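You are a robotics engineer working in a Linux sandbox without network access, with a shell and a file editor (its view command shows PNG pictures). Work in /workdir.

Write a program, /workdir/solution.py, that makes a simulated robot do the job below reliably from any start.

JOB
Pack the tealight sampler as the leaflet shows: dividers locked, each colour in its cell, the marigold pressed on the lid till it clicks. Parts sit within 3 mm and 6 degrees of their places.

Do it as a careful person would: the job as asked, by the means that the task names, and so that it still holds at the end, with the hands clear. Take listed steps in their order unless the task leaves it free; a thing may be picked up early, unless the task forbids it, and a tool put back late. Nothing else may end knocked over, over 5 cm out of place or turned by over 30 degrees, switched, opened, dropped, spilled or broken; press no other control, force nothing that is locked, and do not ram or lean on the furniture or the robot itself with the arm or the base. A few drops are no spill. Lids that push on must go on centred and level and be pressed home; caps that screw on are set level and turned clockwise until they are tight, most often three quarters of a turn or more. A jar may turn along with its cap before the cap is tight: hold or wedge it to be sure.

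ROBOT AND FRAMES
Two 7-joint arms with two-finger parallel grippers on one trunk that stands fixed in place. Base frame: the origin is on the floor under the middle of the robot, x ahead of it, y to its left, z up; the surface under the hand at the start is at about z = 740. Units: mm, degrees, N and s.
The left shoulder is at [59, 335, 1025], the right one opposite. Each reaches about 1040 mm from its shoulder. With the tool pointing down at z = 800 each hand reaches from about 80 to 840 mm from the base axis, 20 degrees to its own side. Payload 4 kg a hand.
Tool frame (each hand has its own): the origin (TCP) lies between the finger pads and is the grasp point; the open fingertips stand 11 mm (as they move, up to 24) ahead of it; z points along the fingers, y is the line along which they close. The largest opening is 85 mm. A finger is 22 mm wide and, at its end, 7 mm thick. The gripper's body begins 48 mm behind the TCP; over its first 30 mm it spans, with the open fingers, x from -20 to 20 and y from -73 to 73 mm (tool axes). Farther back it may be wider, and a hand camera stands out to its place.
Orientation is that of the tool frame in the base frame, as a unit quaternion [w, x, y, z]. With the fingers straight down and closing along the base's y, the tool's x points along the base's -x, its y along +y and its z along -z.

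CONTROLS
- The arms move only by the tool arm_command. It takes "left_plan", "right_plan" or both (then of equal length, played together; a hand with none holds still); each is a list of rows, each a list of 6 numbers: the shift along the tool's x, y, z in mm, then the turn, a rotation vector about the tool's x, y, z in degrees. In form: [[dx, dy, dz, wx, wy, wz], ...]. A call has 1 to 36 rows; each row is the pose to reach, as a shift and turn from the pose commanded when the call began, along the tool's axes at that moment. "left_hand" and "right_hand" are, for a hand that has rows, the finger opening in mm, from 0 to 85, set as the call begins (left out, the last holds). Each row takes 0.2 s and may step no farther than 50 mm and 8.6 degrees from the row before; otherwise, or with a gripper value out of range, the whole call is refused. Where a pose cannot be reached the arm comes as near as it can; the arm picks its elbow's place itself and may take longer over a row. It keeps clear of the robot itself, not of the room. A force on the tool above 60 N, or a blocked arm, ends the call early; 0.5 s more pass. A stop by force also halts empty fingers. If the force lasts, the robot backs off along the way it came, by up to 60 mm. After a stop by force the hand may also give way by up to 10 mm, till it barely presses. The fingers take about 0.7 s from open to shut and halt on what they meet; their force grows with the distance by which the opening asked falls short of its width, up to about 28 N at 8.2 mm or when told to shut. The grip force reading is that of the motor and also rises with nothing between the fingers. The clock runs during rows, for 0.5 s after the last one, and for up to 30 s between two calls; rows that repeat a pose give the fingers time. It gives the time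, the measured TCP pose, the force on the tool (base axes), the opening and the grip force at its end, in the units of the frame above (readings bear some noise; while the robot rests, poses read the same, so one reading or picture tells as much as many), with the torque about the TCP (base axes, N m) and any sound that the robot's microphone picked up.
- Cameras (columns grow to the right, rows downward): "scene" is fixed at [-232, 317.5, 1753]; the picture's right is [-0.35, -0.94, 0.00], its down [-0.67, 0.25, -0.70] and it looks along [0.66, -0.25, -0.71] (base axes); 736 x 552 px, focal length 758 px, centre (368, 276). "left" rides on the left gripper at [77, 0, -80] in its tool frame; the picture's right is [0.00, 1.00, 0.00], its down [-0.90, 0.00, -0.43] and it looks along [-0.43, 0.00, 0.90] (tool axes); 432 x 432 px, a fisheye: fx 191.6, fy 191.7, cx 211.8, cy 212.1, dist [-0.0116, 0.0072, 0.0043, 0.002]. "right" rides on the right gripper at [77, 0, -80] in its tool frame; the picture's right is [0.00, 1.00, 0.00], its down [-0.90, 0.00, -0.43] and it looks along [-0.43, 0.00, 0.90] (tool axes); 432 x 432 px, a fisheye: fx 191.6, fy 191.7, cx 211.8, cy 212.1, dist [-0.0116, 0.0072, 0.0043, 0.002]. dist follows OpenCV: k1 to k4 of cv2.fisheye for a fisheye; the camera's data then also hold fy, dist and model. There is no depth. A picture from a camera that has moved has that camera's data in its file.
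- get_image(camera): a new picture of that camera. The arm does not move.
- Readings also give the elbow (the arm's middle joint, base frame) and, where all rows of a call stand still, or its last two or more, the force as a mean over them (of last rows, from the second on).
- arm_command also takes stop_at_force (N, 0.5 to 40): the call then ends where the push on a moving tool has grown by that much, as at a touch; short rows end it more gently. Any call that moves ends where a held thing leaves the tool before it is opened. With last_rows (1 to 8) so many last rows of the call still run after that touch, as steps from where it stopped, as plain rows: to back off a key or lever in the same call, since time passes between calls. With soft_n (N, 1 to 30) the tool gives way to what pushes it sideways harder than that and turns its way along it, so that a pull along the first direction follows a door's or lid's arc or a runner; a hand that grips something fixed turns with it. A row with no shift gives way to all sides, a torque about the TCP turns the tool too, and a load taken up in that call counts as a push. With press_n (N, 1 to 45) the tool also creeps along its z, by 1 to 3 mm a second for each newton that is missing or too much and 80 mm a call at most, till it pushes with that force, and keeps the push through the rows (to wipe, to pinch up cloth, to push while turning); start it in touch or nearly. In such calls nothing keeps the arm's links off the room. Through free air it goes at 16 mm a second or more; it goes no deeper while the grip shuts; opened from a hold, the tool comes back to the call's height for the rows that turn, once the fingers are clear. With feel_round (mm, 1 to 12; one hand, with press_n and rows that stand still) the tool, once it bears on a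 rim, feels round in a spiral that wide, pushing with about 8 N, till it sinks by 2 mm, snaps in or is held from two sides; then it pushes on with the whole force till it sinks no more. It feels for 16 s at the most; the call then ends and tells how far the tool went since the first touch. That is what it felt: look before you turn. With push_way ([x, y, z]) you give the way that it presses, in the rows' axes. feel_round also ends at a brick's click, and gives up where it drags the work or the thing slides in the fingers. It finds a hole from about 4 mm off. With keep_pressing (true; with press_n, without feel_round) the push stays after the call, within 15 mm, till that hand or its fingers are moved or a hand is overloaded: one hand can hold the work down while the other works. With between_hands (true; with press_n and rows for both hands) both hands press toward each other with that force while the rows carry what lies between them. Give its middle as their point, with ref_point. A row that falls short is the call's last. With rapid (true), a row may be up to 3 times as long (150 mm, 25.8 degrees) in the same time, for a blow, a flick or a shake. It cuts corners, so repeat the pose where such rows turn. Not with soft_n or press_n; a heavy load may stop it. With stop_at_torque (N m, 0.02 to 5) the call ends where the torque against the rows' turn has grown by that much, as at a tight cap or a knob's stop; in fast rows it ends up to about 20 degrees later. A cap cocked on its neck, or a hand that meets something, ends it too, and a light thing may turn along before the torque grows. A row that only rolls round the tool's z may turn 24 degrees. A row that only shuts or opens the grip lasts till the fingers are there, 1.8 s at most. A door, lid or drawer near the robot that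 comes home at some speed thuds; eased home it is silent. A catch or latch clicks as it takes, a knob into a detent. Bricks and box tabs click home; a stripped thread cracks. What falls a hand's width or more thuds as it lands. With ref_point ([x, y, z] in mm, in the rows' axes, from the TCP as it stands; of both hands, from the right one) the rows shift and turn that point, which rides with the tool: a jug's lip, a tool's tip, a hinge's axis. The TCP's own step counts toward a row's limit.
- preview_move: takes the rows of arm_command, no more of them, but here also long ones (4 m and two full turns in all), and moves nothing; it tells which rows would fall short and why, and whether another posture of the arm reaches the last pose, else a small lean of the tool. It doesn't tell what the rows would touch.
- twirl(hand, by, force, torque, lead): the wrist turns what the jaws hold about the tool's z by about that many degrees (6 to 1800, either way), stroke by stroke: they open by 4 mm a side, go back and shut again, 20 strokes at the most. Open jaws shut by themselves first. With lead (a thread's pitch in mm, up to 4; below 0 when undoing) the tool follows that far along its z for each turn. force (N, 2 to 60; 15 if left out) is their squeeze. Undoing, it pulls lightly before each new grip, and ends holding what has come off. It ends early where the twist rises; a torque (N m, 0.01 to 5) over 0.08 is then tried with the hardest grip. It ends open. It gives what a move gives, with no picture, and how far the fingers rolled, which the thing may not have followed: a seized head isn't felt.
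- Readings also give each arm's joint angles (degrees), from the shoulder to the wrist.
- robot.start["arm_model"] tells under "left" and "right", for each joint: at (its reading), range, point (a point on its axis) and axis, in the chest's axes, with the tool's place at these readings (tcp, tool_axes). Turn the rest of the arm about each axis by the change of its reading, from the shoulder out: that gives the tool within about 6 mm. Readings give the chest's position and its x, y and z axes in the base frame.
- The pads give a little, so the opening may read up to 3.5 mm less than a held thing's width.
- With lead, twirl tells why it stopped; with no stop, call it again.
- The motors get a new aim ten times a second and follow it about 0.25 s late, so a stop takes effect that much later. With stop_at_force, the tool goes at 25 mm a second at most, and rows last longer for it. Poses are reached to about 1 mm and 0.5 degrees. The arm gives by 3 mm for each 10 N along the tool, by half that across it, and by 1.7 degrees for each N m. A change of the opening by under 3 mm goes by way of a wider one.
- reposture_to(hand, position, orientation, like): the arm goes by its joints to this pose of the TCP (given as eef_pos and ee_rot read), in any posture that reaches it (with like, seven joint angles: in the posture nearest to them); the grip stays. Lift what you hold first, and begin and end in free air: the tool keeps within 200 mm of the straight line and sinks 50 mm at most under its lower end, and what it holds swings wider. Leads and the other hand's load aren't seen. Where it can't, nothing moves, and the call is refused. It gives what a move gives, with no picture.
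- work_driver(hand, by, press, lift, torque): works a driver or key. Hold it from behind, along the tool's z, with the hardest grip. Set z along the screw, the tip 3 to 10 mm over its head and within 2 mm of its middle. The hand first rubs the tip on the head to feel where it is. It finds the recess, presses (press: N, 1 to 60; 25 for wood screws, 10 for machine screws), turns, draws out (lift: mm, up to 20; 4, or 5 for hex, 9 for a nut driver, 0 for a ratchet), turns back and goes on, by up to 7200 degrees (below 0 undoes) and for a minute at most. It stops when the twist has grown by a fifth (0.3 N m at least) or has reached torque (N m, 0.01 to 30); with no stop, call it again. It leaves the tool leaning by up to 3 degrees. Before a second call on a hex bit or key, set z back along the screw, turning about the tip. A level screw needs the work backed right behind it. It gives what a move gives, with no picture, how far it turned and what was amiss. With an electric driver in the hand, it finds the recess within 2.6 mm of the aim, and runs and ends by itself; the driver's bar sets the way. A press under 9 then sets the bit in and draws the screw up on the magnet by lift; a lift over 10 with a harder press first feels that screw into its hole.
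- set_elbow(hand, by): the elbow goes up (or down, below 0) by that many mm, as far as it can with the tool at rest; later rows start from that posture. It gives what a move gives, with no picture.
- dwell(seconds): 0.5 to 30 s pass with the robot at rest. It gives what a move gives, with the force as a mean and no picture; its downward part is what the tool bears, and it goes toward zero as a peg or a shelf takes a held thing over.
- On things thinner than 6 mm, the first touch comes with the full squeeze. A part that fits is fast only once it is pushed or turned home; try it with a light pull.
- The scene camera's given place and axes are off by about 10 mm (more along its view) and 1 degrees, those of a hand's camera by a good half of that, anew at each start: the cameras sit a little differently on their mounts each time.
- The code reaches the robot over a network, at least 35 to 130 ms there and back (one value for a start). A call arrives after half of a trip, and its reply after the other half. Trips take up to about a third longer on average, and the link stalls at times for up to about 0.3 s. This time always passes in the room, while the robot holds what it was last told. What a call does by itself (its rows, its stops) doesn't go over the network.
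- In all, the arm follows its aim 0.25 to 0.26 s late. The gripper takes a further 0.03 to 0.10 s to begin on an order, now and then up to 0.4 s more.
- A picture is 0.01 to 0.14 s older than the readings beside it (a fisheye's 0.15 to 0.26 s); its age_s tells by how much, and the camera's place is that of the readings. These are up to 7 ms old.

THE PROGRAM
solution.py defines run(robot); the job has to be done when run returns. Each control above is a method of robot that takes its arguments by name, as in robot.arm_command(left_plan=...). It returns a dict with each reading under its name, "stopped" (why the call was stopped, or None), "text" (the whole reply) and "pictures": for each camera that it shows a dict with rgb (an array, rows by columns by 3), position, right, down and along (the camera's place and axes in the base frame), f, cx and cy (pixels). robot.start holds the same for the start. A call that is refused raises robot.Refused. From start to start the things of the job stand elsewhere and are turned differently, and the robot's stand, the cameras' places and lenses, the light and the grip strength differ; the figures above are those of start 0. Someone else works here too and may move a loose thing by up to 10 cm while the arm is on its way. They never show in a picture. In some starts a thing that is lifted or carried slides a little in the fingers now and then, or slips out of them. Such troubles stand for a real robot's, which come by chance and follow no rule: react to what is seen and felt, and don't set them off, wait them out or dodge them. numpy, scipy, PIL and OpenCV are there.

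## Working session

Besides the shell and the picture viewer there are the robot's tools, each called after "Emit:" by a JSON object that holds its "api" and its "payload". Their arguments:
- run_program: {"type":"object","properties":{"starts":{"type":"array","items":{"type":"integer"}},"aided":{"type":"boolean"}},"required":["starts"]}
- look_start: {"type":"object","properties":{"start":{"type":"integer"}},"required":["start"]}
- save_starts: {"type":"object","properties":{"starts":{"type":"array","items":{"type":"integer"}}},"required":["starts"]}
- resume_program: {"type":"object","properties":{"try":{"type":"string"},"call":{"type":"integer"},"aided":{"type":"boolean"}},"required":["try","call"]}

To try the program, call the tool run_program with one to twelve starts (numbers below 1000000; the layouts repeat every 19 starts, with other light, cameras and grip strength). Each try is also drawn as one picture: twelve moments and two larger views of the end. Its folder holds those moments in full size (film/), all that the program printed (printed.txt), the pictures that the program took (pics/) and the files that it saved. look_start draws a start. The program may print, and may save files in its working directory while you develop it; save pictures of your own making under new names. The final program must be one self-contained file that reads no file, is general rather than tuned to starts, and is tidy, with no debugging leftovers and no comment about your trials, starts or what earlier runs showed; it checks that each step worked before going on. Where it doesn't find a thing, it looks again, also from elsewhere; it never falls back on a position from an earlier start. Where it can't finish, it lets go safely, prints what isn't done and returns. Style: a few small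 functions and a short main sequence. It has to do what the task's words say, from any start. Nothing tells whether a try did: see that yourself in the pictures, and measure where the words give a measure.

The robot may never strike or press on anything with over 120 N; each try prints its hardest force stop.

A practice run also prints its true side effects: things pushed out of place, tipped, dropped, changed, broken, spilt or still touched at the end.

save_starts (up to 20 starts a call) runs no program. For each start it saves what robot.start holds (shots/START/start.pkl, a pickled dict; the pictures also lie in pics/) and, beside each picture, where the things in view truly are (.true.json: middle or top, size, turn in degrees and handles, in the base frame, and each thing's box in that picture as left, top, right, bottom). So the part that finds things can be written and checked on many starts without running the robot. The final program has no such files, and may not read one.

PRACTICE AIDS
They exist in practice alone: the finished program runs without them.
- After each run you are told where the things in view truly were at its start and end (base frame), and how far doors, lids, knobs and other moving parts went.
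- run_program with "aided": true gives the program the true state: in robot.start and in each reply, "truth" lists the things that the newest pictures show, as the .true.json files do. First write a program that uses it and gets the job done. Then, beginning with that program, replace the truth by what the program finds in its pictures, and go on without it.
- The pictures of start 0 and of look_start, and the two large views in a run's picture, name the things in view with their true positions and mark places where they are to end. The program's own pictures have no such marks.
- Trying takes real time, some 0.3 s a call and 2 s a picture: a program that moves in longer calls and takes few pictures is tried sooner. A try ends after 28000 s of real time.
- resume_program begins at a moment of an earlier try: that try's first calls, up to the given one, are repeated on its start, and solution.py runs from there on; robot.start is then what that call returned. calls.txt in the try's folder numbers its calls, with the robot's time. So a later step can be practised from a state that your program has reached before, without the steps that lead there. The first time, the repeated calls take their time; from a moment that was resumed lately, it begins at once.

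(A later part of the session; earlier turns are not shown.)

```bash
cd /workdir; cat src/d_arm.py src/e_bench.py
```

```text
# ---------------------------------------------------------------- the arm

SHOULDER, LEFT_SHOULDER = np.array([60.0, -330.0, 1025.0]), np.array([60.0, 335.0, 1025.0])
UPPER_ARM, FOREARM, WRIST_TO_TCP = 421.0, 314.5, 309.5
NEAREST, FARTHEST = 255.0, 728.0
OUT_OF_REACH = 1000.0


def pointing_down(heading, lean=0.0):
    """A tool whose camera side faces the heading and whose fingers lean that way by lean."""
    return spin(heading) @ pitch(-lean) @ roll(180)


def wrist(pose):
    return pose[..., :3, 3] - WRIST_TO_TCP * pose[..., :3, 2] - SHOULDER


def joints(pose):
    """The six angles that bring the tool to a pose with the elbow straight up."""
    reach = wrist(pose)
    span = np.clip(norm(reach, axis=-1), 150, UPPER_ARM + FOREARM - 0.01)
    elbow = np.degrees(np.arccos((span ** 2 - UPPER_ARM ** 2 - FOREARM ** 2) / (2 * UPPER_ARM * FOREARM)))
    lift = np.degrees(np.arccos(reach[..., 2] / norm(reach, axis=-1))
                      - np.arccos((span ** 2 + UPPER_ARM ** 2 - FOREARM ** 2) / (2 * UPPER_ARM * span)))
    rest = pitch(-lift - elbow) @ spin(-bearing(reach)) @ pose @ spin(180)
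    bend = np.degrees(np.arccos(np.clip(rest[..., 2, 2], -1, 1)))
    turn = bearing(rest[..., 2, :2] * (-1, 1))
    return np.stack([bearing(reach), lift, elbow, bearing(rest[..., 2]), bend, turn], -1)


def tool_pose(angles):
    pan, lift, elbow, twist, bend, turn = angles.T
    return (shift(*SHOULDER) @ spin(pan) @ pitch(lift) @ shift(z=UPPER_ARM) @ pitch(elbow) @ shift(z=FOREARM)
            @ spin(twist) @ pitch(bend) @ spin(turn - 180) @ shift(z=WRIST_TO_TCP))


def strain(pose):
    """Nought for an easy pose, growing towards the arm's limits, OUT_OF_REACH or more past them."""
    span = norm(wrist(pose), axis=-1)
    _, lift, _, twist, bend, turn = np.moveaxis(joints(pose), -1, 0)
    used = np.array([1 + (span - FARTHEST) / 40, 1 + (NEAREST - span) / 50, (20 - lift) / 20, (32 - bend) / 20,
                     (bend - 95) / 18, (np.abs(twist) - 60) / 80, (np.abs(turn) - 70) / 75]).clip(0)
    return (used ** 2 + OUT_OF_REACH * (used > 1.001)).sum(0)


def within_reach(poses):
    """The poses, shifted on the level until the wrist can get there."""
    reach = wrist(poses)
    out = norm(reach[..., :2], axis=-1)
    limits = [np.sqrt(np.maximum(span ** 2 - reach[..., 2] ** 2, 1)) for span in (NEAREST, FARTHEST)]
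    return frame(reach * (1, 1, 0) * (np.clip(out, *limits) / out - 1)[..., None]) @ poses


def hand_points(opening):
    """Points on the hand's skin, in the tool frame."""
    tip, half = fingertip(opening), opening / 2
    rings = np.array([(11, half, tip), (11, half + 7, tip), (11, half + 9, tip - 12), (11, half + 12, tip - 25),
                      (14, half + 30, tip - 45), (20, half + 31, -48), (38, 40, -78), (42, 42, -160), (45, 45, -300)])
    camera = [CAMERA + (x, y, z) for x in (-20, 22) for y in (-22, 22) for z in (-20, 18)]
    return np.vstack([rings * (x, y, 1) for x in (-1, 0, 1) for y in (-1, 1)] + camera)


def in_steps(poses, step):
    """A path through the poses, from the second on, in steps that one row may take."""
    path = []
    for start, end in zip(poses, poses[1:]):
        row = as_row(inv(start) @ end)
        count = int(max(norm(row[:3]) / step, norm(row[3:]) / 8)) + 1
        path += [start @ frame(row[:3] * k / count, row[3:] * k / count) for k in range(1, count + 1)]
    return path


class Hand:
    """One hand. pose is where it reads, aim where it is without the joints' play.

    load is the thing it holds, posed in the tool frame; lost is a load that has left the fingers.
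    """

    def __init__(self, robot, side):
        self.robot, self.side, self.lens = robot, side, np.zeros(7)
        self.load = self.lost = None
        self.note(robot.start)

    def note(self, reply, wanted=None):
        turn = Rotation.from_quat(np.roll(reply[self.side + "_ee_rot"], -1)).as_rotvec(degrees=True)
        self.pose = self.aim = frame(reply[self.side + "_eef_pos"], turn)
        self.opening, self.angles = reply[self.side + "_finger_gap"], reply[self.side + "_joint angles"]
        self.stopped, self.heard = reply.get("stopped") or "", reply.get("heard") or ""
        if wanted is not None and not self.stopped and close_by(wanted, self.pose, 2, 0.6):
            error = as_row(inv(wanted) @ self.pose)
            self.aim = wanted @ frame(0.4 * error[:3], 0.4 * error[3:])
        if self.load and (self.opening < 0.5 * GRIPS[self.load.shape].width or "left the tool" in self.stopped):
            self.lost, self.load = Thing(self.load.shape, self.pose @ self.load.pose), None
            raise Trouble(f"the {self.lost.shape.name} left the fingers")

    def follow(self, poses, step=45, opening=None, **options):
        path = in_steps([self.aim, *poses], step)
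        if opening is not None:
            options[self.side + "_hand"] = float(opening)
        for first in range(0, len(path), 36):
            part = path[first:first + 36]
            options[self.side + "_plan"] = [as_row(inv(self.aim) @ pose).tolist() for pose in part]
            self.note(self.robot.arm_command(**options), part[-1])
            if self.stopped:
                break

    def settle(self, pose, step=10):
        self.follow([pose, pose], step)
        self.check_arrival(pose)

    def check_arrival(self, pose):
        if not self.stopped and not close_by(self.pose, pose, 3, 1):
            self.note(self.robot.dwell(seconds=1), pose)
        if self.stopped or not close_by(self.pose, pose, 6, 2):
            raise Trouble("the arm did not get where it was sent")

    def touch(self, pose, beyond=0, force=4):
        """Creeps down to a pose or beyond it, but stops on what it meets. Gives the height left."""
        self.follow([shift(z=-beyond) @ pose], step=2.5, stop_at_force=force)
        return self.pose[2, 3] - pose[2, 3]

    def press(self, force, path, **options):
        """Presses straight down while the tool follows a level path."""
        self.follow(path, press_n=force, push_way=(-self.aim[2, :3]).tolist(), **options)

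    def set_fingers(self, opening):
        self.follow([self.aim] * 2, opening=opening)

    def reposture(self, pose):
        """Goes to a pose by the joints, ending with the elbow up."""
        own_shoulder = shift(*(SHOULDER - LEFT_SHOULDER) * (self.side == "left"))
        pan, lift, elbow, twist, bend, turn = joints(own_shoulder @ pose).tolist()
        self.note(self.robot.reposture_to(
            hand=self.side, position=pose[:3, 3].tolist(), like=[pan, lift, 0, elbow, -twist, bend, -turn],
            orientation=np.roll(Rotation.from_matrix(pose[:3, :3]).as_quat(), 1).tolist()), pose)

    def raise_elbow(self):
        self.note(self.robot.set_elbow(hand=self.side, by=200), self.aim)

    def straighten(self):
        """Takes an easy posture high above the bench."""
        self.reposture(shift(*SHOULDER) @ spin(bearing(self.pose[:3, 3] - SHOULDER)) @ shift(400, 0, 40)
                       @ pointing_down(0))

    def look(self):
        picture = self.robot.get_image(camera=self.side)["pictures"][self.side]
        return View(picture, self.pose, self.opening, self.lens, self.load)

    def points(self):
        return np.vstack([hand_points(self.opening)] + ([self.load.corners()] if self.load else []))


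def park(helper):
    """Swings the left hand round its shoulder, away from the bench."""
    start = helper.pose
    arm = start[:3, 3] - LEFT_SHOULDER
    shares = np.linspace(0, 1, 21)[1:]
    radii = np.interp(shares, (0, 0.4), (norm(arm[:2]), 340))
    heights = np.interp(shares, (0, 0.3), (arm[2], 50))
    helper.follow([shift(*LEFT_SHOULDER) @ spin(bearing(arm) + share * (70 - bearing(arm))) @ shift(radius, 0, height)
                   @ spin(-bearing(arm)) @ shift(*-start[:3, 3]) @ start
                   for share, radius, height in zip(shares, radii, heights)])


# ---------------------------------------------------------------- the bench

CARRY_HEIGHT = 797.0
LEAFLET_LEAN, LEAFLET_HEIGHT = np.radians(25), 290.0
BENCH_END = 615.0  # along the mat from its middle; a wall stands just beyond
LEVEL_SLACK, FREE_SLACK = (6, 6, 0, 0, 0, 3), (5, 5, 4, 4, 4, 3)


def vantage(target, tools, distance):
    """Tool poses, turned as given, whose camera looks on a target from about straight above."""
    angle = np.clip(np.arcsin(tools[..., 2, 0]), np.radians(-10), np.radians(17))
    sight = np.stack([-np.sin(angle), 0 * angle, np.cos(angle)], -1)
    return frame(target[:3, 3] - tools[..., :3, 3]) @ tools @ frame(-CAMERA - distance * sight)


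class Bench:
    """What is known to lie where, and moves of the right hand that keep clear of it."""

    def __init__(self, robot):
        self.robot, self.hand, self.helper = robot, Hand(robot, "right"), Hand(robot, "left")
        self.mat = self.leaflet = self.tray = self.lid = None
        self.racks, self.loose, self.locked, self.failed_grasps = [], [], [], []
        self.cells, self.closed = [None] * len(CELLS), False

    def obstacles(self, *left_out):
        things = [self.tray, self.lid, *self.racks, *self.loose]
        return [thing for thing in things if thing and thing not in left_out]

    def leaflet_gap(self, points):
        """How far points lie before or beside the leaflet, which leans back from its foot."""
        x, y, z = np.moveaxis(apply(inv(self.leaflet.pose), points), -1, 0)
        return np.maximum(z * np.sin(LEAFLET_LEAN) - y * np.cos(LEAFLET_LEAN) - 8,
                          np.abs(x) - self.leaflet.shape.length / 2 - 30)

    def end_gap(self, points):
        return BENCH_END - apply(inv(self.mat.pose), points)[..., 0]

    def open_ground(self, points, *others):
        """Which points lie on or by the mat, and not on the given things."""
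        local = apply(inv(self.mat.pose), points)
        free = (np.abs(local[..., 0]) < 650) & (np.abs(local[..., 1] - 50) < 290) & (self.leaflet_gap(points) > 0)
        for thing in filter(None, others):
            free &= thing.outside(points) > 10
        return free

    def effort(self, poses, opening, obstacles):
        """A cost of tool poses: for the arm's strain, tight spots, far turns and earlier failures."""
        points = apply(poses, hand_points(opening))
        gaps = np.min([thing.distance(points) for thing in obstacles]
                      + [self.leaflet_gap(points), self.end_gap(points)], axis=-1)
        turning = 1 - poses[..., :3, 0] @ self.hand.pose[:3, 0]
        repeats = sum((norm(poses[..., :3, 3] - failed[:3, 3], axis=-1) < 15)
                      & (norm(poses[..., :3, :3] - failed[:3, :3], axis=(-1, -2)) < 0.6) for failed in self.failed_grasps)
        return strain(poses) + (((8 - gaps).clip(0) / 4) ** 2).sum(0) + 0.3 * turning + repeats

    def cleared(self, poses):
        """The poses, kept over the bench and raised until hand and load pass over everything."""
        overhang = self.end_gap(apply(poses, self.hand.points())).min(-1).clip(None, 0)
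        poses = frame(np.multiply.outer(overhang, self.mat.pose[:3, 0])) @ poses
        points = apply(poses, self.hand.points())
        x, y, _ = np.moveaxis(apply(inv(self.leaflet.pose), points), -1, 0)
        beside = (np.abs(x) - self.leaflet.shape.length / 2 - 35).clip(0)
        roof = TABLE_TOP + np.minimum((y + 20) / np.tan(LEAFLET_LEAN), LEAFLET_HEIGHT - 6 * beside)
        rise = (np.maximum(roof, CARRY_HEIGHT) - points[..., 2]).max(-1).clip(0)
        return within_reach(frame(np.multiply.outer(rise, (0, 0, 1))) @ poses)

    def travel(self, goal, opening=None):
        """Goes up, over by the joints and down to a pose."""
        hand = self.hand
        if hand.angles[1] < 0 or abs(hand.angles[2]) > 100:
            hand.follow([self.cleared(hand.pose)])
            hand.straighten()
        elif abs(hand.angles[2]) > 20:
            hand.raise_elbow()
        start, end = self.cleared(np.array([hand.pose, goal]))
        count = int(max(norm(end[:3, 3] - start[:3, 3]) / 28, norm(as_row(inv(start) @ end)[3:]) / 5)) + 2
        shares = (1 - np.cos(np.linspace(0, np.pi, count + 1))) / 2
        path = tool_pose(joints(start) + shares[:, None] * (joints(end) - joints(start)))
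        path[:, 2, 3] = start[2, 3] + shares * (end[2, 3] - start[2, 3])
        hand.follow([*self.cleared(path), goal, goal], opening=opening)
        hand.check_arrival(goal)

    def adjust(self, goal):
        """Goes to a pose: straight if it is close by, else by way of free air."""
        if not close_by(self.hand.pose, goal, 15, 10):
            self.travel(goal)
        self.hand.settle(goal)

    def look_from(self, pose):
        self.travel(self.cleared(pose), None if self.hand.load else 85)
        return self.hand.look()

    def look_at(self, target, distance, heading=0.0, lean=0.0):
        """A view of a target; heading counts from the way from the shoulder to it."""
        leans = np.arange(-40, 55, 5)
        wanted = vantage(target, pointing_down(bearing(target[:3, 3] - SHOULDER) + heading, leans), distance)
        poses = self.cleared(wanted)
        shifted = norm(poses[:, :3, 3] - wanted[:, :3, 3], axis=1)
        return self.look_from(poses[np.argmin(strain(poses) + ((leans - lean) / 15) ** 2 + (shifted / 40) ** 2)])

    def overview(self):
        """Views of the whole mat and its surroundings."""
        spots = [self.mat.pose @ shift(x, 20) for x in (-380, -125, 125, 380)]
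        if apart(spots[-1], self.hand.pose) < apart(spots[0], self.hand.pose):
            spots.reverse()
        across = bearing(self.mat.pose[:, 1])
        return [self.look_at(spot, 340, across - bearing(spot[:3, 3] - SHOULDER), 15) for spot in spots]


# ---------------------------------------------------------------- finding things

def facing_away(pose):
    """The pose or its half turn, whichever has its y axis pointing away from the robot."""
    return pose if pose[:2, 1] @ (pose[:3, 3] - SHOULDER)[:2] > 0 else pose @ spin(180)


def find_mat(bench):
    hand = bench.hand
    views = [View(bench.robot.start["pictures"]["right"], hand.pose, hand.opening, hand.lens)]
    for turn in (-35, 10, 55, None):
        (contrast, pose), = search(MAT, views, shift(550, -200, MAT_TOP), 450)
        pose, quality = fit(MAT, pose, views, (10, 10, 0, 0, 0, 3))
        if contrast > 0.12 and quality > 0.3:
            bench.mat = Thing(MAT, facing_away(pose))
            bench.leaflet = Thing(replace(LEAFLET, length=900), level(bench.mat.pose @ shift(y=200), TABLE_TOP))
            return
        if turn is not None:
            hand.reposture(shift(*SHOULDER) @ spin(turn) @ shift(430, 0, 50) @ pointing_down(0, 20))
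            views = views[1:] + [hand.look()]
    raise Trouble("the mat was not found")


def find_leaflet(bench, views):
    """Narrows the room kept free for the leaflet down to where its foot shows."""
    (contrast, pose), = search(LEAFLET, views, level(bench.mat.pose @ shift(y=290), TABLE_TOP), 200,
                               lambda points: apply(inv(bench.mat.pose), points)[..., 1] > 215)
    if contrast > 0.09:
        bench.leaflet = Thing(LEAFLET, pose if pose[:3, 1] @ bench.mat.pose[:3, 1] > 0 else pose @ spin(180))


def find_lid(bench, views, middle, reach):
    (contrast, pose), = search(RIBBON, views, level(middle, MAT_TOP + 15), reach, bench.open_ground)
    if contrast < 0.1:
        raise Trouble("the lid was not found")
    bench.lid = bench.lid or Thing(LID, pose)
    bench.lid.pose = pose if pose[:3, 0] @ bench.lid.pose[:3, 0] > 0 else pose @ spin(180)


def find_tray(bench, views, middle, reach):
    (contrast, pose), = search(TRAY, views, level(middle, TRAY_TOP - 4), reach,
                               lambda points: bench.open_ground(points, bench.lid))
    if contrast < 0.07:
        raise Trouble("the tray was not found")
    bench.tray = bench.tray or Thing(TRAY, pose)
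    bench.tray.pose = level(pose if pose[:3, 0] @ bench.tray.pose[:3, 0] > 0 else pose @ spin(180), TRAY_TOP)


def find_dividers(bench, views):
    def allowed(points):
        inner = bench.mat.outside(points) < -30
        return inner & np.all([thing.outside(points) > 40 for thing in bench.obstacles()], axis=0)

    bench.racks, bench.loose = [], []
    for shape, (rack, rows) in RACKS.items():
        (contrast, pose), = search(shape, views, level(bench.mat.pose, MAT_TOP + 13), 400, allowed, rows=rows)
        if contrast < 0.05:
            raise Trouble(f"the {shape.name}s were not found")
        bench.racks.append(Thing(rack, level(pose, MAT_TOP + rack.height)))
        bench.loose += [Thing(shape, level(pose, MAT_TOP + 20) @ shift(y=row)) for row in rows]


def mat_edge(bench, pose):
    """How far a spot lies beyond the mat's nearest edge, and the bearing out over that edge."""
    local = (inv(bench.mat.pose) @ pose)[:2, 3]
    past = np.abs(local) - (MAT.length / 2, MAT.width / 2)
    return past.max(), bearing(bench.mat.pose[:, past.argmax()] * local[past.argmax()])


def resting(bench, shape, pose):
    """How a disc lies at this spot: on the lid, the mat or the table, or leaning on the mat's edge."""
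    (beyond, outward), radius = mat_edge(bench, pose), shape.length / 2
    if bench.lid.beside(pose) < 0:
        return level(pose, bench.lid.pose[2, 3] + shape.height)
    if not 0 < beyond < radius:
        return level(pose, shape.height + (MAT_TOP if beyond <= 0 else TABLE_TOP))
    slope = np.arcsin(MAT.height / (radius + beyond))
    top = TABLE_TOP + radius * np.sin(slope) + shape.height * np.cos(slope)
    return shift(*pose[:2, 3], top) @ spin(outward) @ pitch(np.degrees(slope))


def find_discs(bench, views, middle, reach):
    """Renews what is known of the tealights and the marigold round a place, but for those on the tray."""
    def in_sight(thing):
        return (apart(thing.pose, middle) < reach - 5 and (thing.shape is MARIGOLD or bench.tray.beside(thing.pose) > 10)
                and any(view.sees(thing.corners()).all() for view in views))

    bench.loose = [thing for thing in bench.loose if not (thing.shape.disc and in_sight(thing))]
    for shape, least in [(colour, 0.17) for colour in TEALIGHTS] + [(MARIGOLD, 0.06)]:
        known = [thing for thing in bench.loose if thing.shape is shape]
        known += [bench.tray] * (shape is not MARIGOLD)
        known += [Thing(replace(RIBBON, length=210, width=30), bench.lid.pose)] * (shape is LAVENDER)
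        for contrast, pose in search(BLOOM if shape is MARIGOLD else shape, views, level(middle, MAT_TOP + 6), reach,
                                     lambda points: bench.open_ground(points, *known), count=6):
            if contrast > least:
                bench.loose.append(Thing(shape, resting(bench, shape, pose)))


def calibrate(bench):
    """Finds how the camera really sits on the hand, from views of the tray's rim."""
    find_tray(bench, [bench.look_at(bench.tray.pose, 260)], bench.tray.pose, 150)
    views = [bench.look_at(bench.tray.pose, *stance) for stance in
             ((250, -80, 15), (160, -80, -20), (150, -10, 0), (160, 75, 30), (190, 80, -25))]
    pose, quality = fit(TRAY, bench.tray.pose, views, (20, 20, 1, 0, 0, 5), (16, 12, 8, 5, 3, 2, 2), calibrate=True)
    if quality < 0.65:
        bench.hand.lens[:] = 0
        raise Trouble("the views of the tray do not agree")
    bench.tray.pose = pose


def survey(bench):
    views = bench.overview()
    find_leaflet(bench, views)
    find_lid(bench, views, bench.mat.pose, 600)
    find_tray(bench, views, bench.mat.pose, 400)
    calibrate(bench)
    bench.mat.pose = fit(MAT, bench.mat.pose, views, (10, 10, 0, 0, 0, 3))[0]
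    find_dividers(bench, views)
    find_discs(bench, views, bench.mat.pose, 680)


def measure_tray(bench):
    """Measures the tray anew, and seeks it if it was moved. Gives the view of it."""
    for heading in (0, 40, -40):
        view = bench.look_at(bench.tray.pose, 190, heading)
        pose, quality = fit(TRAY, bench.tray.pose, [view], LEVEL_SLACK)
        if quality > 0.7 and apart(pose, bench.tray.pose) < 10:
            bench.tray.pose = pose
            return view
        find_tray(bench, [bench.look_at(bench.tray.pose, 280, heading)], bench.tray.pose, 150)
    raise Trouble("the tray could not be measured")


def read_cells(bench):
    """Notes which colour sits in each cell. A tealight elsewhere on the tray counts as loose."""
    view, tray = measure_tray(bench), bench.tray
    bench.cells = [None] * len(CELLS)
    bench.loose = [thing for thing in bench.loose if thing.shape not in TEALIGHTS or tray.beside(thing.pose) > 10]
    for colour in TEALIGHTS:
        for contrast, pose in search(colour, [view], level(tray.pose, TRAY_TOP - 3), 130,
                                     lambda points: tray.outside(points) < 10, count=5):
            distances = [apart(pose, tray.pose @ cell) for _, cell in CELLS]
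            if contrast > 0.17 and min(distances) < 7:
                bench.cells[np.argmin(distances)] = colour
            elif contrast > 0.17:
                bench.loose.append(Thing(colour, level(pose, TRAY_TOP + 12)))


def measure_disc(bench, thing, views):
    """A disc's pose and the fit's quality. One that does not lie plainly flat is tried in many ways."""
    shape = thing.shape
    flat, quality = fit(shape, thing.pose, views, (5, 5, 0, 0, 0, 0))
    beyond, outward = mat_edge(bench, flat)
    if quality > 0.72 and tilt(flat) < 1 and not -5 < beyond < shape.length / 2 + 5:
        return flat, quality
    spot = shift(*flat[:2, 3], shape.height) @ spin(outward)
    starts = [shift(z=MAT_TOP - 2) @ spot @ pitch(slope) for slope in (0, 14, 26)] + [shift(z=TABLE_TOP) @ spot]
    if quality < 0.6:
        starts += [shift(z=TRAY_TOP) @ spot] + [shift(z=MAT_TOP + 10) @ spot @ spin(way) @ pitch(25) for way in (0, 90, 180, 270)]
    pose, quality = best_fit(shape, starts, views, (5, 5, 5, 10, 10, 0))
    pose = level(pose) if tilt(pose) < 7 else pose
    lowest = Thing(shape, pose).corners()[:, 2].min()
    sinking = min((lowest - ground for ground in (TABLE_TOP, MAT_TOP)), key=abs)
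    return shift(z=-sinking * (lowest < MAT_TOP + 4)) @ pose, quality


def measure(bench, thing, views):
    """Refines the pose of a thing that lies on the bench."""
    if thing.shape.disc:
        pose, quality = measure_disc(bench, thing, views)
    elif thing.shape is LID:
        pose, quality = best_fit(LID, [thing.pose @ shift(x) for x in (0, -12, 12)], views, FREE_SLACK)
    else:
        pose, quality = fit(thing.shape, thing.pose, views, LEVEL_SLACK)
    if quality < 0.5:
        raise Trouble(f"the {thing.shape.name} is not where it was")
    thing.pose = pose


def measure_load(hand, view):
    """Notes if the load has slid in the fingers."""
    load, view = hand.load, View(view.picture, view.tool, view.opening, view.lens)
    expected, play = view.tool @ load.pose, GRIPS[load.shape].play
    pose, quality = fit(load.shape, expected, [view], play)
    if quality < 0.7:
        pose, quality = best_fit(load.shape, [pose] + [view.tool @ shift(x) @ load.pose for x in (-7, 7)], [view], play)
    if quality > 0.6 and (load.shape is LID or apart(pose, expected) > 2):
        load.pose = inv(view.tool) @ pose


def still_there(thing, view):
    pose, quality = fit(thing.shape, thing.pose, [view], (1, 1, 0, 0, 0, 0.3), (4, 3, 2))
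    return quality > 0.5 and apart(pose, thing.pose) < 3


def find_stud(bench):
    """The stud's foot in the lid's frame: of its two possible corners, the one that shows brass."""
    darkness = []
    for corner in (STUD, -STUD):
        spot = bench.lid.pose @ shift(*corner[:2], 3)
        patch = plan_view([bench.look_at(spot, 140)], level_grid(spot, 9, 0.5), blue)
        darkness.append(1 - ndimage.gaussian_filter(patch, 3)[14:23, 14:23].min() / np.percentile(patch, 80))
    return (STUD, -STUD)[np.argmax(darkness)]


def match_divider(bench, shape, near, distance, reach):
    """Looks for a stray divider from above and from both sides. Gives it and the view from above."""
    near = level(near, TRAY_TOP)
    heading = (bearing(near[:, 0]) - bearing(near[:3, 3] - SHOULDER) + 90) % 180 - 90
    views = [bench.look_at(near @ shift(y=side * distance), distance, heading) for side in (0, -0.4, 0.4)]
    known = bench.loose + [Thing(locked, bench.tray.pose @ slot) for locked, slot in bench.locked]

    def stray(points):
        return np.all([np.abs(bench.tray.outside(points)) > 3, points[..., 2] > MAT_TOP - 3]
                      + [thing.outside(points) > 3 for thing in known if thing.shape is shape], axis=0)

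    matches, slack = [(0, None)], (8, 5, 6, 8, 6, 3)
    for form in (shape, LYING[shape]):
        for contrast, pose in search(form, views[:1], near, reach, stray, count=3):
            sight = (pose[:3, 3] - views[0].eye) / (pose[2, 3] - views[0].eye[2])
            starts = [frame(sight * (form.height - drop)) @ pose @ pitch(slope) for drop in (18, 8, -2) for slope in (0, -10, 10)]
            pose = best_fit(form, starts, views, slack)[0]
            pose, quality = best_fit(form, [pose @ roll(angle) for angle in (0, -20, 20)], views, slack)
            if quality > 0.5 and stray(Thing(form, pose).middle()[None, :3, 3])[0]:
                matches.append((quality + 2 * contrast, Thing(form, pose)))
    return max(matches, key=lambda match: match[0])[1], views[0]


def top_edge_up(shape, thing, view):
    """A found divider as one that stands, or as one that lies with its top edge towards +y."""
    pose = thing.pose
    if thing.shape is shape:
        sway = np.degrees(np.arcsin(pose[2, 1]))
        return Thing(shape, pose @ roll(-sway * (abs(sway) < 20)))
    if abs(pose[2, 1]) > np.sin(np.radians(40)):
        return Thing(shape, pose @ spin(0 if pose[2, 1] > 0 else 180) @ inv(TOPPLED))
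    spots = np.array(NOTCHES[shape])[:, None] + np.outer(np.arange(-3, 3.1, 0.5), (1, 0, 0))
    return Thing(thing.shape, min(pose @ spin((0, 180)), key=lambda turned: shape.tone(
        view.sample(view.project(apply(turned, spots)))).min(1).sum()))


def find_fallen(bench, shape, near):
    """Finds a divider that stands, leans or lies round a place."""
    for distance, reach in ((190, 120), (320, 260)):
        thing, view = match_divider(bench, shape, near, distance, reach)
        if thing:
            thing, view = match_divider(bench, shape, thing.pose, 165, 45)
        if thing:
            return top_edge_up(shape, thing, view)
    raise Trouble(f"the fallen {shape.name} was not found")
```

```bash
cd /workdir; cat src/f_steps.py src/z_harness.py x6.py
```

```text
# ---------------------------------------------------------------- picking and placing

@dataclass(frozen=True)
class Grip:
    width: float  # between the pads when they hold
    opening: float  # to come down with
    depth: float  # of the fingertips under the thing's top face
    release: float  # opening to let go with
    play: tuple = None  # how the thing may sit off in the fingers


GRIPS = {**dict.fromkeys((LONG, SHORT, WALL), Grip(2, 18, 9, 12, (2, 0.5, 0, 0, 0, 0.3))),
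         **dict.fromkeys(LYING.values(), Grip(15, 28, 2, 30)),
         **dict.fromkeys(TEALIGHTS, Grip(38, 50, 9, 46, (3, 0.5, 0, 0, 0, 0))),
         LID: Grip(18, 44, -3, 36, (4, 1, 2, 1, 3, 1.5)),
         MARIGOLD: Grip(41, 56, 4.5, 52)}
HANDOVER = shift(480, -100, 920) @ spin(-70)  # where the left hand holds a divider's end


def turns(shape):
    """The turns about its upright axis that leave a thing's outline as it is."""
    return spin(np.arange(0, 360, 10 if shape.disc else 180))


def hold_of(shape, lean):
    """The tool's pose in the frame of a thing that it grips with that lean."""
    grip, aside = GRIPS[shape], np.clip(0.4 * lean, -9, 9)
    depth = grip.depth - (11 - abs(aside)) * np.sin(np.radians(abs(lean)))
    return shift(z=-depth) @ pointing_down(0, lean) @ shift(aside, 0, -fingertip(grip.width))


def easiest_release(bench, shape, goal, hold):
    """Cost and pose of the tool that best brings a thing, held so, to its goal."""
    tools = goal @ turns(shape) @ hold
    bow = [Thing(BOW, bench.lid.pose @ shift(z=BOW.height))] if shape is MARIGOLD else []
    costs = bench.effort(tools, GRIPS[shape].release, bow)
    return costs.min(), tools[costs.argmin()]


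def home_for(bench, goal):
    """The tool's pose that has the load at its goal."""
    load = bench.hand.load
    cost, tool = easiest_release(bench, load.shape, goal, inv(load.pose))
    if cost >= OUT_OF_REACH:
        raise Trouble(f"the place for the {load.shape.name} is out of reach")
    return tool


def plan_grasp(bench, thing, goal, others=()):
    """The hold on a thing that suits both pick and goal, and the skew with which to come at it."""
    shape, options = thing.shape, []
    ignored = (thing, bench.tray, *bench.racks) if shape in (WALL, LONG, SHORT, *LYING.values()) else (thing,)
    obstacles = [other for other in (*bench.obstacles(*ignored), bench.mat, *others) if other.beside(thing.pose) > 0]
    for lean in range(-40, 65, 5):
        holds = turns(shape) @ hold_of(shape, lean)
        later = 0 if goal is None else min(easiest_release(bench, shape, goal, holds[0])[0], OUT_OF_REACH / 2)
        for skew in range(-40, 45, 5) if shape is LID else (0,):
            tools = thing.pose @ spin(skew) @ holds
            costs = bench.effort(tools, GRIPS[shape].opening, obstacles) + (tools[:, 2, 1] / 0.2) ** 2
            options.append((costs.min() + later + (lean / 30) ** 2 + (skew / 8) ** 2, holds[costs.argmin()], spin(skew)))
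    cost, hold, skew = min(options, key=lambda option: option[0])
    if cost >= OUT_OF_REACH:
        raise Trouble(f"the {shape.name} is out of reach")
    return hold, skew


def nearest(bench, shape, place):
    things = [thing for thing in (*bench.loose, bench.lid) if thing.shape is shape]
    if not things:
        raise Trouble(f"no {shape.name} is in sight")
    return min(things, key=lambda thing: apart(thing.pose, place))


def inspect(bench, thing, goal):
    """Looks at a thing from close above. Gives it, or the one of its kind that now lies nearest."""
    for _ in range(3):
        hold, skew = plan_grasp(bench, thing, goal)
        expected = thing.pose
        view = bench.look_from(vantage(expected, expected @ skew @ hold, 210 if thing.shape is LID else 150))
        if thing.shape is LID:
            find_lid(bench, [view], expected, 120)
        find_discs(bench, [view], expected, 125)
        thing = nearest(bench, thing.shape, expected)
        if apart(thing.pose, expected) < 25:
            return thing, view
    raise Trouble(f"the {thing.shape.name} could not be pinned down")


def grasp(bench, thing, goal, view=None, others=()):
    """Closes the fingers on a thing. With a view of it, takes a second look from just above it."""
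    hand, shape, grip = bench.hand, thing.shape, GRIPS[thing.shape]
    above = shift(z=24 if shape is LID else grip.depth + 10)
    hold, skew = plan_grasp(bench, thing, goal, others)
    bench.travel(thing.pose @ above @ skew @ hold, grip.opening)
    if view:
        measure(bench, thing, [view, hand.look()])
        hold, skew = plan_grasp(bench, thing, goal, others)
    tool = thing.pose @ skew @ hold
    bench.adjust(thing.pose @ above @ skew @ hold)
    bench.failed_grasps.append(tool)
    if hand.touch(tool, 3 if shape in LYING.values() else 0, force=3) > 2.5:
        raise Trouble(f"the fingers met something on their way to the {shape.name}")
    hand.set_fingers(0)
    if not 0.6 * grip.width < hand.opening < grip.width + (7 if shape is LID else 3.5):
        raise Trouble(f"the {shape.name} was not gripped well")
    bench.failed_grasps.clear()
    hand.load = Thing(shape, frame((inv(hand.pose) @ tool)[:3, 3] * (1, 0, 1)) @ inv(hold))
    if thing in bench.loose:
        bench.loose.remove(thing)


def lift(bench):
    bench.hand.follow([shift(z=18) @ bench.hand.aim], step=6)


def pick(bench, shape, goal):
    """Takes up the nearest thing of that shape. Gives the pose in which it lay."""
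    thing, view = inspect(bench, nearest(bench, shape, goal), goal)
    if shape is not LID and shape.disc:
        thing.pose = fit(shape, thing.pose, [view], (5, 5, 0, 0, 0, 0))[0]
    else:
        measure(bench, thing, [view])
    grasp(bench, thing, goal, None if shape in RACKS else view)
    lift(bench)
    return thing.pose


def let_go(bench):
    hand = bench.hand
    opening = GRIPS[hand.load.shape].release if hand.load else hand.opening + 10
    hand.load = None
    hand.set_fingers(min(opening, 85))
    hand.follow([bench.cleared(hand.aim)], step=10)


def set_down(bench):
    """Puts the load on a free part of the mat."""
    hand, shape = bench.hand, bench.hand.load.shape
    spots = level_grid(bench.mat.pose @ shift(z=shape.height), 400, 40).reshape(-1, 3)
    goals = np.concatenate([frame(spots[bench.mat.outside(spots) < 0], (0, 0, yaw)) for yaw in range(0, 360, 20)])
    others = bench.obstacles(bench.lid if shape is LID else None)
    room = np.min([-bench.mat.outside(apply(goals, shape.outline()[0])).max(-1)]
                  + [thing.outside(goals[:, :3, 3]) for thing in others]
                  + [shape.outside(apply(inv(goals), thing.corners())).min(-1) for thing in others], axis=0)
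    homes = goals @ inv(hand.load.pose)
    best = np.argmin(bench.effort(homes, GRIPS[shape].release, others) + ((30 - room).clip(0) / 10) ** 4
                     + norm(homes[:, :3, 3] - hand.pose[:3, 3], axis=1) / 500 + strain(goals @ hold_of(shape, 10)).clip(0, 3))
    bench.travel(shift(z=15) @ homes[best])
    hand.touch(homes[best], 8, force=3)
    let_go(bench)
    if shape is LID:
        bench.lid.pose = goals[best]
    else:
        bench.loose.append(Thing(shape, goals[best]))


def pick_squarely(bench, shape, goal):
    """Picks a thing. One that could only be had awkwardly is first set down within easy reach."""
    lay, hand = pick(bench, shape, goal), bench.hand
    hold = inv(hand.load.pose)
    if (-hold[2, 2] < np.cos(np.radians(32)) or (shape is MARIGOLD and tilt(lay) > 6)
            or easiest_release(bench, shape, goal, hold)[0] > 20):
        set_down(bench)
        pick(bench, shape, goal)


def stand_up(bench, shape, goal):
    """Has the left hand turn a divider that is held flat upright, and takes it back by its top edge."""
    hand, helper = bench.hand, bench.helper
    parked, hold = helper.pose, inv(hand.load.pose)
    flats = HANDOVER @ shift(shape.length / 2 + 4, 0, 1) @ turns(shape)
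    tools = flats @ hold
    way = np.argmin(strain(tools) + 10 * tools[:, :3, 2] @ HANDOVER[:3, 0])
    quarter = roll((90, -90)[way])
    left_hand = Thing(replace(MAT, length=400), HANDOVER @ shift(-230, 0, 50))
    bench.travel(frame(120 * HANDOVER[:3, 0]) @ tools[way])
    try:
        helper.reposture(HANDOVER @ inv(quarter) @ pitch(90))
        helper.set_fingers(36)
        hand.settle(tools[way])
        helper.set_fingers(0)
        if not 1 < helper.opening < 4:
            raise Trouble(f"the left hand did not get the {shape.name}")
        hand.lost = Thing(shape, flats[way])
        let_go(bench)
        hand.settle(shift(z=50) @ hand.aim)
        helper.settle(HANDOVER @ pitch(90))
        grasp(bench, Thing(shape, HANDOVER @ quarter @ inv(HANDOVER) @ flats[way] @ inv(TOPPLED)), goal, others=[left_hand])
        hand.lost = None
    finally:
        helper.set_fingers(36)
        helper.follow([helper.aim @ shift(z=-40)], step=10)
        hand.follow([frame(120 * HANDOVER[:3, 0]) @ hand.aim], step=20)
        helper.reposture(parked)


def hover(bench, base, place, height):
    """Holds the load over a place in the frame of the tray or the lid. Gives the tool's pose for it."""
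    hand = bench.hand
    bench.travel(shift(z=height) @ home_for(bench, base.pose @ place))
    view = hand.look()
    if hand.load.shape is LID:
        measure_load(hand, view)
    elif not still_there(base, view):
        (measure_box if base is bench.lid else measure_tray)(bench)
    home = home_for(bench, base.pose @ place)
    bench.adjust(shift(z=height) @ home)
    return home


def sway(hand, home, force, reach, beats=28):
    """Presses down while swaying lengthwise and across, so that a part finds its way in. Gives the height left."""
    beat = np.arange(beats)[:, None]
    waves = np.interp(beat, (0, 3, beats - 6, beats - 1), (0, 1, 1, 0)) * np.sin(np.pi * beat / (6, 2.5, 3.7))
    spot = shift(*hand.aim[:3, 3]) @ spin(bearing(home[:, 1]) + 90)
    hand.press(force, spot @ frame(waves * (*reach, 0), waves * (0, 0, 1)) @ inv(spot) @ hand.aim)
    return hand.pose[2, 3] - home[2, 3]


def push_home(bench, shape, slot):
    """Pushes on a divider's middle with a fingertip until its top is felt at the right height."""
    hand = bench.hand
    for _ in range(4):
        measure_tray(bench)
        tools = np.array([bench.tray.pose @ slot @ turn @ shift(z=GRIPS[shape].depth) @ hold_of(shape, lean)
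                          for turn in turns(shape) for lean in range(-20, 45, 5)])
        tool = tools[np.argmin(bench.effort(tools, 0, []) + 4 * (1 + tools[:, 2, 2]))]
        bench.travel(shift(z=20) @ tool, 0)
        height = hand.touch(tool, 6, force=4)
        if -3.5 < height < 2:
            return
        if not 0 < height < 12:
            break
        sway(hand, tool, 5, (1.5, 1.2), beats=16)
    raise Trouble(f"the {shape.name} does not sit in its slot")


# ---------------------------------------------------------------- the steps of the leaflet

def slot_strain(trays):
    """How hard the arm finds the worst slot of a tray in each of these poses."""
    leans = np.arange(-10, 35, 5)
    return np.max([np.min([strain(trays @ slot @ turn @ hold_of(shape, lean)) + (lean / 30) ** 2
                           for turn in turns(shape) for lean in leans], axis=0)
                   for shape, slots in SLOTS.items() for slot in slots], axis=0)


def draw_tray_near(bench):
    """Slides the tray a little nearer by its wall if a slot is hard to reach."""
    hand, tray = bench.hand, bench.tray
    if slot_strain(tray.pose) < 1.5:
        return
    measure_tray(bench)
    tray = bench.tray
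    moves = np.array([(x, y, yaw) for x in range(-40, 41, 8) for y in range(-40, 41, 8) for yaw in range(-20, 21, 5)
                      if np.hypot(x, y) <= 40])
    poses = tray.pose @ frame(moves * (1, 1, 0), moves * (0, 0, 1))
    rim = apply(poses, TRAY.outline()[0])
    room = np.min([-bench.mat.outside(rim) + 40] + [thing.outside(rim) for thing in bench.obstacles(tray)], axis=(0, 2))
    goal = poses[np.argmin(slot_strain(poses) + norm(moves / (80, 80, 40), axis=1) + ((12 - room).clip(0) / 3) ** 2)]
    side = min((shift(y=y) for y in (-67.3, 67.3)), key=lambda side: apart(tray.pose @ side, frame(SHOULDER)))
    grasp(bench, Thing(WALL, tray.pose @ side), goal @ side)
    hand.settle(goal @ side @ inv(hand.load.pose), step=4)
    let_go(bench)
    tray.pose = goal
    measure_tray(bench)


def take_divider(bench, shape, goal):
    """Takes a divider by its top edge: one that has fallen if there is one, else the next from its rack."""
    hand = bench.hand
    if not hand.lost:
        try:
            return pick(bench, shape, goal)
        except Trouble:
            hand.lost = hand.lost or nearest(bench, shape, goal)
            if hand.lost in bench.loose:
                bench.loose.remove(hand.lost)
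            raise
    thing = hand.lost = find_fallen(bench, shape, hand.lost.pose)
    grasp(bench, thing, goal if thing.shape is shape else None)
    hand.lost = None
    lift(bench)
    if thing.shape is not shape:
        stand_up(bench, shape, goal)


def lock_divider(bench, shape, slot):
    hand = bench.hand
    if not hand.load:
        take_divider(bench, shape, bench.tray.pose @ slot)
    if sway(hand, hover(bench, bench.tray, slot, 27), 2.5, (3.2, 1.3)) > 11:
        raise Trouble(f"the {shape.name} does not go into its slot")
    let_go(bench)
    hand.lost = Thing(shape, bench.tray.pose @ slot)
    push_home(bench, shape, slot)
    bench.locked.append((shape, slot))


def fill_cell(bench, index):
    hand, (colour, cell) = bench.hand, CELLS[index]
    if not bench.cells[index]:
        release = shift(*cell[:2, 3], GRIPS[colour].depth + 1)
        if not hand.load:
            pick(bench, colour, bench.tray.pose @ release)
        home = hover(bench, bench.tray, release, 14)
        if hand.touch(home, force=3) > 1.5 and sway(hand, home, 2, (3.5, 3)) > 1:
            raise Trouble(f"the {colour.name} does not go into its cell")
        let_go(bench)
        read_cells(bench)
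    if bench.cells[index] is not colour:
        raise Trouble(f"a cell does not hold its {colour.name}")


def measure_box(bench):
    """Measures the lid where it sits on the tray, and checks that it is home."""
    lid, height = bench.lid, TRAY_TOP + LID_PLACE[2, 3]
    lid.pose = level(lid.pose, height)
    measure(bench, lid, [bench.look_at(lid.pose, 190, heading) for heading in (-40, 40)])
    if tilt(lid.pose) > 2 or abs(lid.pose[2, 3] - height) > 2.5:
        raise Trouble("the lid is not home")
    lid.pose = level(lid.pose, height)
    bench.tray.pose = lid.pose @ inv(LID_PLACE)
    bench.closed = True


def close_lid(bench):
    hand = bench.hand
    if bench.cells != [colour for colour, _ in CELLS]:
        raise Trouble("the cells are not filled as the leaflet shows")
    if not hand.load:
        pick_squarely(bench, LID, bench.tray.pose @ LID_PLACE)
    home = hover(bench, bench.tray, LID_PLACE, 22)
    if sway(hand, home, 2.5, (3.2, 2.5)) > 11 or abs(sway(hand, home, 15, (1, 1), beats=12)) > 4:
        raise Trouble("the lid does not go on")
    let_go(bench)
    bench.lid.pose = bench.tray.pose @ LID_PLACE
    measure_box(bench)


def press_marigold(bench):
    hand = bench.hand
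    place = shift(*find_stud(bench)[:2], MARIGOLD.height)
    pick_squarely(bench, MARIGOLD, bench.lid.pose @ place)
    if hand.touch(hover(bench, bench.lid, place, 14), 2, force=3) > 5:
        raise Trouble("the marigold does not come down on its stud")
    if not hand.heard:
        hand.press(15, [hand.aim] * 6)
    if not hand.heard:
        hand.press(20, [hand.aim] * 6, feel_round=4)
    if not hand.heard:
        raise Trouble("the marigold did not click")
    let_go(bench)
    bench.look_at(bench.lid.pose, 190)


def regroup(bench):
    """After a step has failed: gets clear, and finds out anew what lies where."""
    hand = bench.hand
    if not hand.load:
        let_go(bench)
    elif hand.load.shape in (LID, MARIGOLD):
        set_down(bench)
    if hand.load:
        measure_load(hand, measure_tray(bench))
    if hand.load or not bench.loose:
        return
    views = bench.overview()
    find_lid(bench, views, bench.mat.pose, 600)
    if bench.closed:
        measure_box(bench)
    elif bench.lid.beside(bench.tray.pose) > 0:
        read_cells(bench)
    find_discs(bench, views, bench.mat.pose, 680)


def persist(step, bench, *arguments):
    """Does a step, and does it anew from a fresh look if it fails."""
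    for attempt in range(6):
        try:
            if attempt:
                regroup(bench)
            step(bench, *arguments)
            bench.hand.lost = None
            return
        except (Trouble, bench.robot.Refused) as trouble:
            print(f"Trouble: {trouble}")
    raise Trouble(step.__name__)


def give_up(bench):
    """Lays down what is held, or at least opens the fingers close above the bench."""
    try:
        if bench.hand.load:
            set_down(bench)
        let_go(bench)
    except (Trouble, bench.robot.Refused) as trouble:
        print(f"Trouble: {trouble}")
        bench.hand.load = None
        bench.hand.set_fingers(85)


def run(robot):
    bench = Bench(robot)
    try:
        park(bench.helper)
        find_mat(bench)
        bench.hand.straighten()
        persist(survey, bench)
        persist(draw_tray_near, bench)
        for shape, slots in SLOTS.items():
            for slot in slots:
                persist(lock_divider, bench, shape, slot)
        for index in sorted(range(len(CELLS)), key=lambda index: TEALIGHTS.index(CELLS[index][0])):
            persist(fill_cell, bench, index)
        persist(close_lid, bench)
        persist(press_marigold, bench)
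        print("Done.")
    except Trouble as trouble:
        print(f"Not done: {trouble}, and the steps after it")
        give_up(bench)


# ======== development harness
import pickle as _pk, time as _tm, traceback as _tb
np.set_printoptions(precision=1,suppress=True,linewidth=220)
_LOG=open('log.txt','w');_S={'n':0,'truth':None,'clock':0,'views':{},'fits':[],'bench':None,'calls':[],'q':None}
_print=print;_QUIET=False
def _log(*a): _print('%4d %4.0f'%(_S['n'],_S['clock']),*a,file=_LOG,flush=True)
def _xyy(T): return np.r_[T[:3,3],bearing(T[:,0]),tilt(T)]
class _Proxy:
    def __init__(s,r): s._r=r;s.start=r.start;s.Refused=r.Refused
    def __getattr__(s,name):
        f=getattr(s._r,name)
        def call(**kw):
            _S['n']+=1
            t0=_tm.time();r=f(**kw);_S['t_'+name[:3]]=_S.get('t_'+name[:3],0)+_tm.time()-t0;_S['clock']=r.get('clock',_S['clock'])
            _S['calls'].append((_S['n'],name,{k:(v[-1] if k.endswith('plan') else v) for k,v in kw.items()},{k:v for k,v in r.items() if k not in('pictures','truth')}))
            if r.get('truth'): _S['truth']=r['truth']
            if 'right_joint angles' in r:_S['q']=np.array(r['right_joint angles'])
            if r.get('heard'): _log('   HEARD',r['heard'],r.get('the right tool went since the first touch',''))
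            if r.get('stopped') and 'as much as was asked' not in r['stopped']: _log('   STOP',r['stopped'][:150])
            if 'right_force' in r and norm(r['right_force'])>8: _log('   FORCE',r['right_force'])
            return r
        return call
def _near(shape,T):
    L=[t for t in _S['truth'] or [] if shape.name.replace('fallen ','') in t['name']]
    if not L: return None
    c=(T@shift(z=-shape.height/2))[:3,3];t=min(L,key=lambda t:norm(t['centre']-c))
    return 'vs true %s yaw %.1f tilt %s'%(c-t['centre'],0 if shape.disc else (bearing(T[:,0])-t['yaw']+90)%180-90,t.get('tilt'))
_fit=fit
def fit(shape,pose,views,slack,*a,**k):
    lens=views[0].lens.copy()
    T,q=_fit(shape,pose,views,slack,*a,**k)
    import sys;who=sys._getframe(1).f_code.co_name
    _S['fits'].append(dict(who=who,shape=shape.name,pose=pose,views=[getattr(v,'n',0) for v in views],slack=slack,a=a,k=k,out=T,q=q,lens=lens))
    if not _QUIET: _log('  fit',who,shape.name[:5],'q%.2f'%q,_xyy(T).round().astype(int),'d',as_row(inv(pose)@T)[np.array(slack)>0],_near(shape,T) or '',np.round(views[0].lens,2).tolist() if k.get('calibrate') else '')
    return T,q
_search=search
def search(shape,views,middle,reach,*a,**k):
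    m=_search(shape,views,middle,reach,*a,**k)
    if reach>200 or not shape.disc:_log('  search',shape.name,' '.join('%.2f(%.0f,%.0f)'%(c,*T[:2,3]) for c,T in m))
    return m
def _wrap(cls,name,after):
    f=getattr(cls,name)
    def g(s,*a,**k):
        r=f(s,*a,**k);after(s,r,*a,**k);return r
    setattr(cls,name,g)
def _looked(h,v):
    v.n=_S['n'];_S['views'][v.n]=dict(pic={k:x for k,x in v.picture.items() if k!='rgb'},tool=v.tool,opening=v.opening,truth=_S['truth'],load=h.load and (h.load.shape.name,h.load.pose))
_wrap(Hand,'look',_looked)
_wrap(Hand,'touch',lambda h,r,pose,beyond=0,force=4:_log('  touch',force,'left %.1f'%r,'stopped' if h.stopped else '','err',as_row(inv(pose)@h.pose),'gap',h.opening,'q',_S['q'].round().astype(int)[2:]))
_plan=plan_grasp
def plan_grasp(bench,thing,goal,others=()):
    r=_plan(bench,thing,goal,others);T=thing.pose@r[1]@r[0]
    _log('  plan lean %.0f skew %.0f'%(np.degrees(np.arcsin(T[2,0])),bearing(r[1][:,0])),'span %.0f'%norm(wrist(T)),'effort %.1f'%bench.effort(T[None],GRIPS[thing.shape].opening,bench.obstacles(thing,*bench.racks))[0]);return r
_sway=sway
def sway(hand,home,force,*a,**k):
    r=_sway(hand,home,force,*a,**k);_log('  sway',force,'left %.1f'%r,'err',as_row(inv(home)@hand.pose),'gap',hand.opening);return r
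_persist=persist
def persist(step,bench,*a):
    _log('STEP',step.__name__,*[getattr(x,'name',x) for x in a[:1]]);_persist(step,bench,*a)
_pick=pick
def pick(bench,shape,place):
    _log('PICK',shape.name);return _pick(bench,shape,place)
_ti=Trouble.__init__
def _tinit(s,*a): _ti(s,*a);_log('TROUBLE',*a,_S['q'].round().astype(int))
Trouble.__init__=_tinit
_wrap(Bench,'__init__',lambda b,r,*a:_S.update(bench=b))
_run=run
print=lambda *a,_p=print,**k:_p(*a,**k) if k else _log('PRINT',*a)
def run(robot):
    try: _run(_Proxy(robot))
    except Exception: _log('CRASH',_tb.format_exc()[-900:])
    finally: _log('NOTE cpu %.0f'%_tm.process_time(),{k:round(v) for k,v in _S.items() if k[:2]=='t_'});_pk.dump(dict(calls=_S['calls'],views=_S['views'],fits=_S['fits'],lens=_S['bench'].hand.lens),open('dev.pkl','wb'))
_ff=find_fallen
def find_fallen(bench,shape,near):
    global _QUIET
    _QUIET=True
    try: t=_ff(bench,shape,near)
    finally: _QUIET=False
    S=t.pose if t.shape is shape else t.pose@inv(TOPPLED)
    _log('NOTE found',t.shape.name,_xyy(t.pose).round(),_near(shape,S));return t
_hover=hover;_done=set()
def hover(bench,base,place,height):
    hand=bench.hand;key=place.tobytes()
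    if key not in _done and hand.load.shape in RACKS:
        _done.add(key)
        if rng.random()<0.8:
            a=bench.cleared(hand.aim);b=shift(z=27)@home_for(bench,base.pose@place)
            f=rng.choice([0,0.15,0.3,0.5,0.7,0.85,1.0]);f+=rng.normal()*0.03;r=rng.choice([0,-25,25])
            row=as_row(inv(a)@b);at=lambda f:bench.cleared(a@frame(row[:3]*f,row[3:]*f)@roll(r))
            bench.travel(at(f));load=hand.load;hand.load=None
            hand.follow([at(f+0.15),at(f+0.15)],step=20,opening=14)
            hand.lost=Thing(load.shape,hand.pose@load.pose)
            raise Trouble('injected drop f %.2f r %d'%(f,r))
    return _hover(bench,base,place,height)
def _run(robot):
    global rng
    bench = Bench(robot)
    rng=np.random.default_rng(int(abs(robot.start['right_eef_pos'][0]*1000+robot.start['right_eef_pos'][2]*10)))
    try:
        park(bench.helper);find_mat(bench);bench.hand.straighten()
        persist(survey, bench);persist(draw_tray_near, bench)
        for shape, slots in SLOTS.items():
            for slot in slots: persist(lock_divider, bench, shape, slot)
        print("Done.")
    except Trouble as trouble:
        print(f"Not done: {trouble}");give_up(bench)
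```

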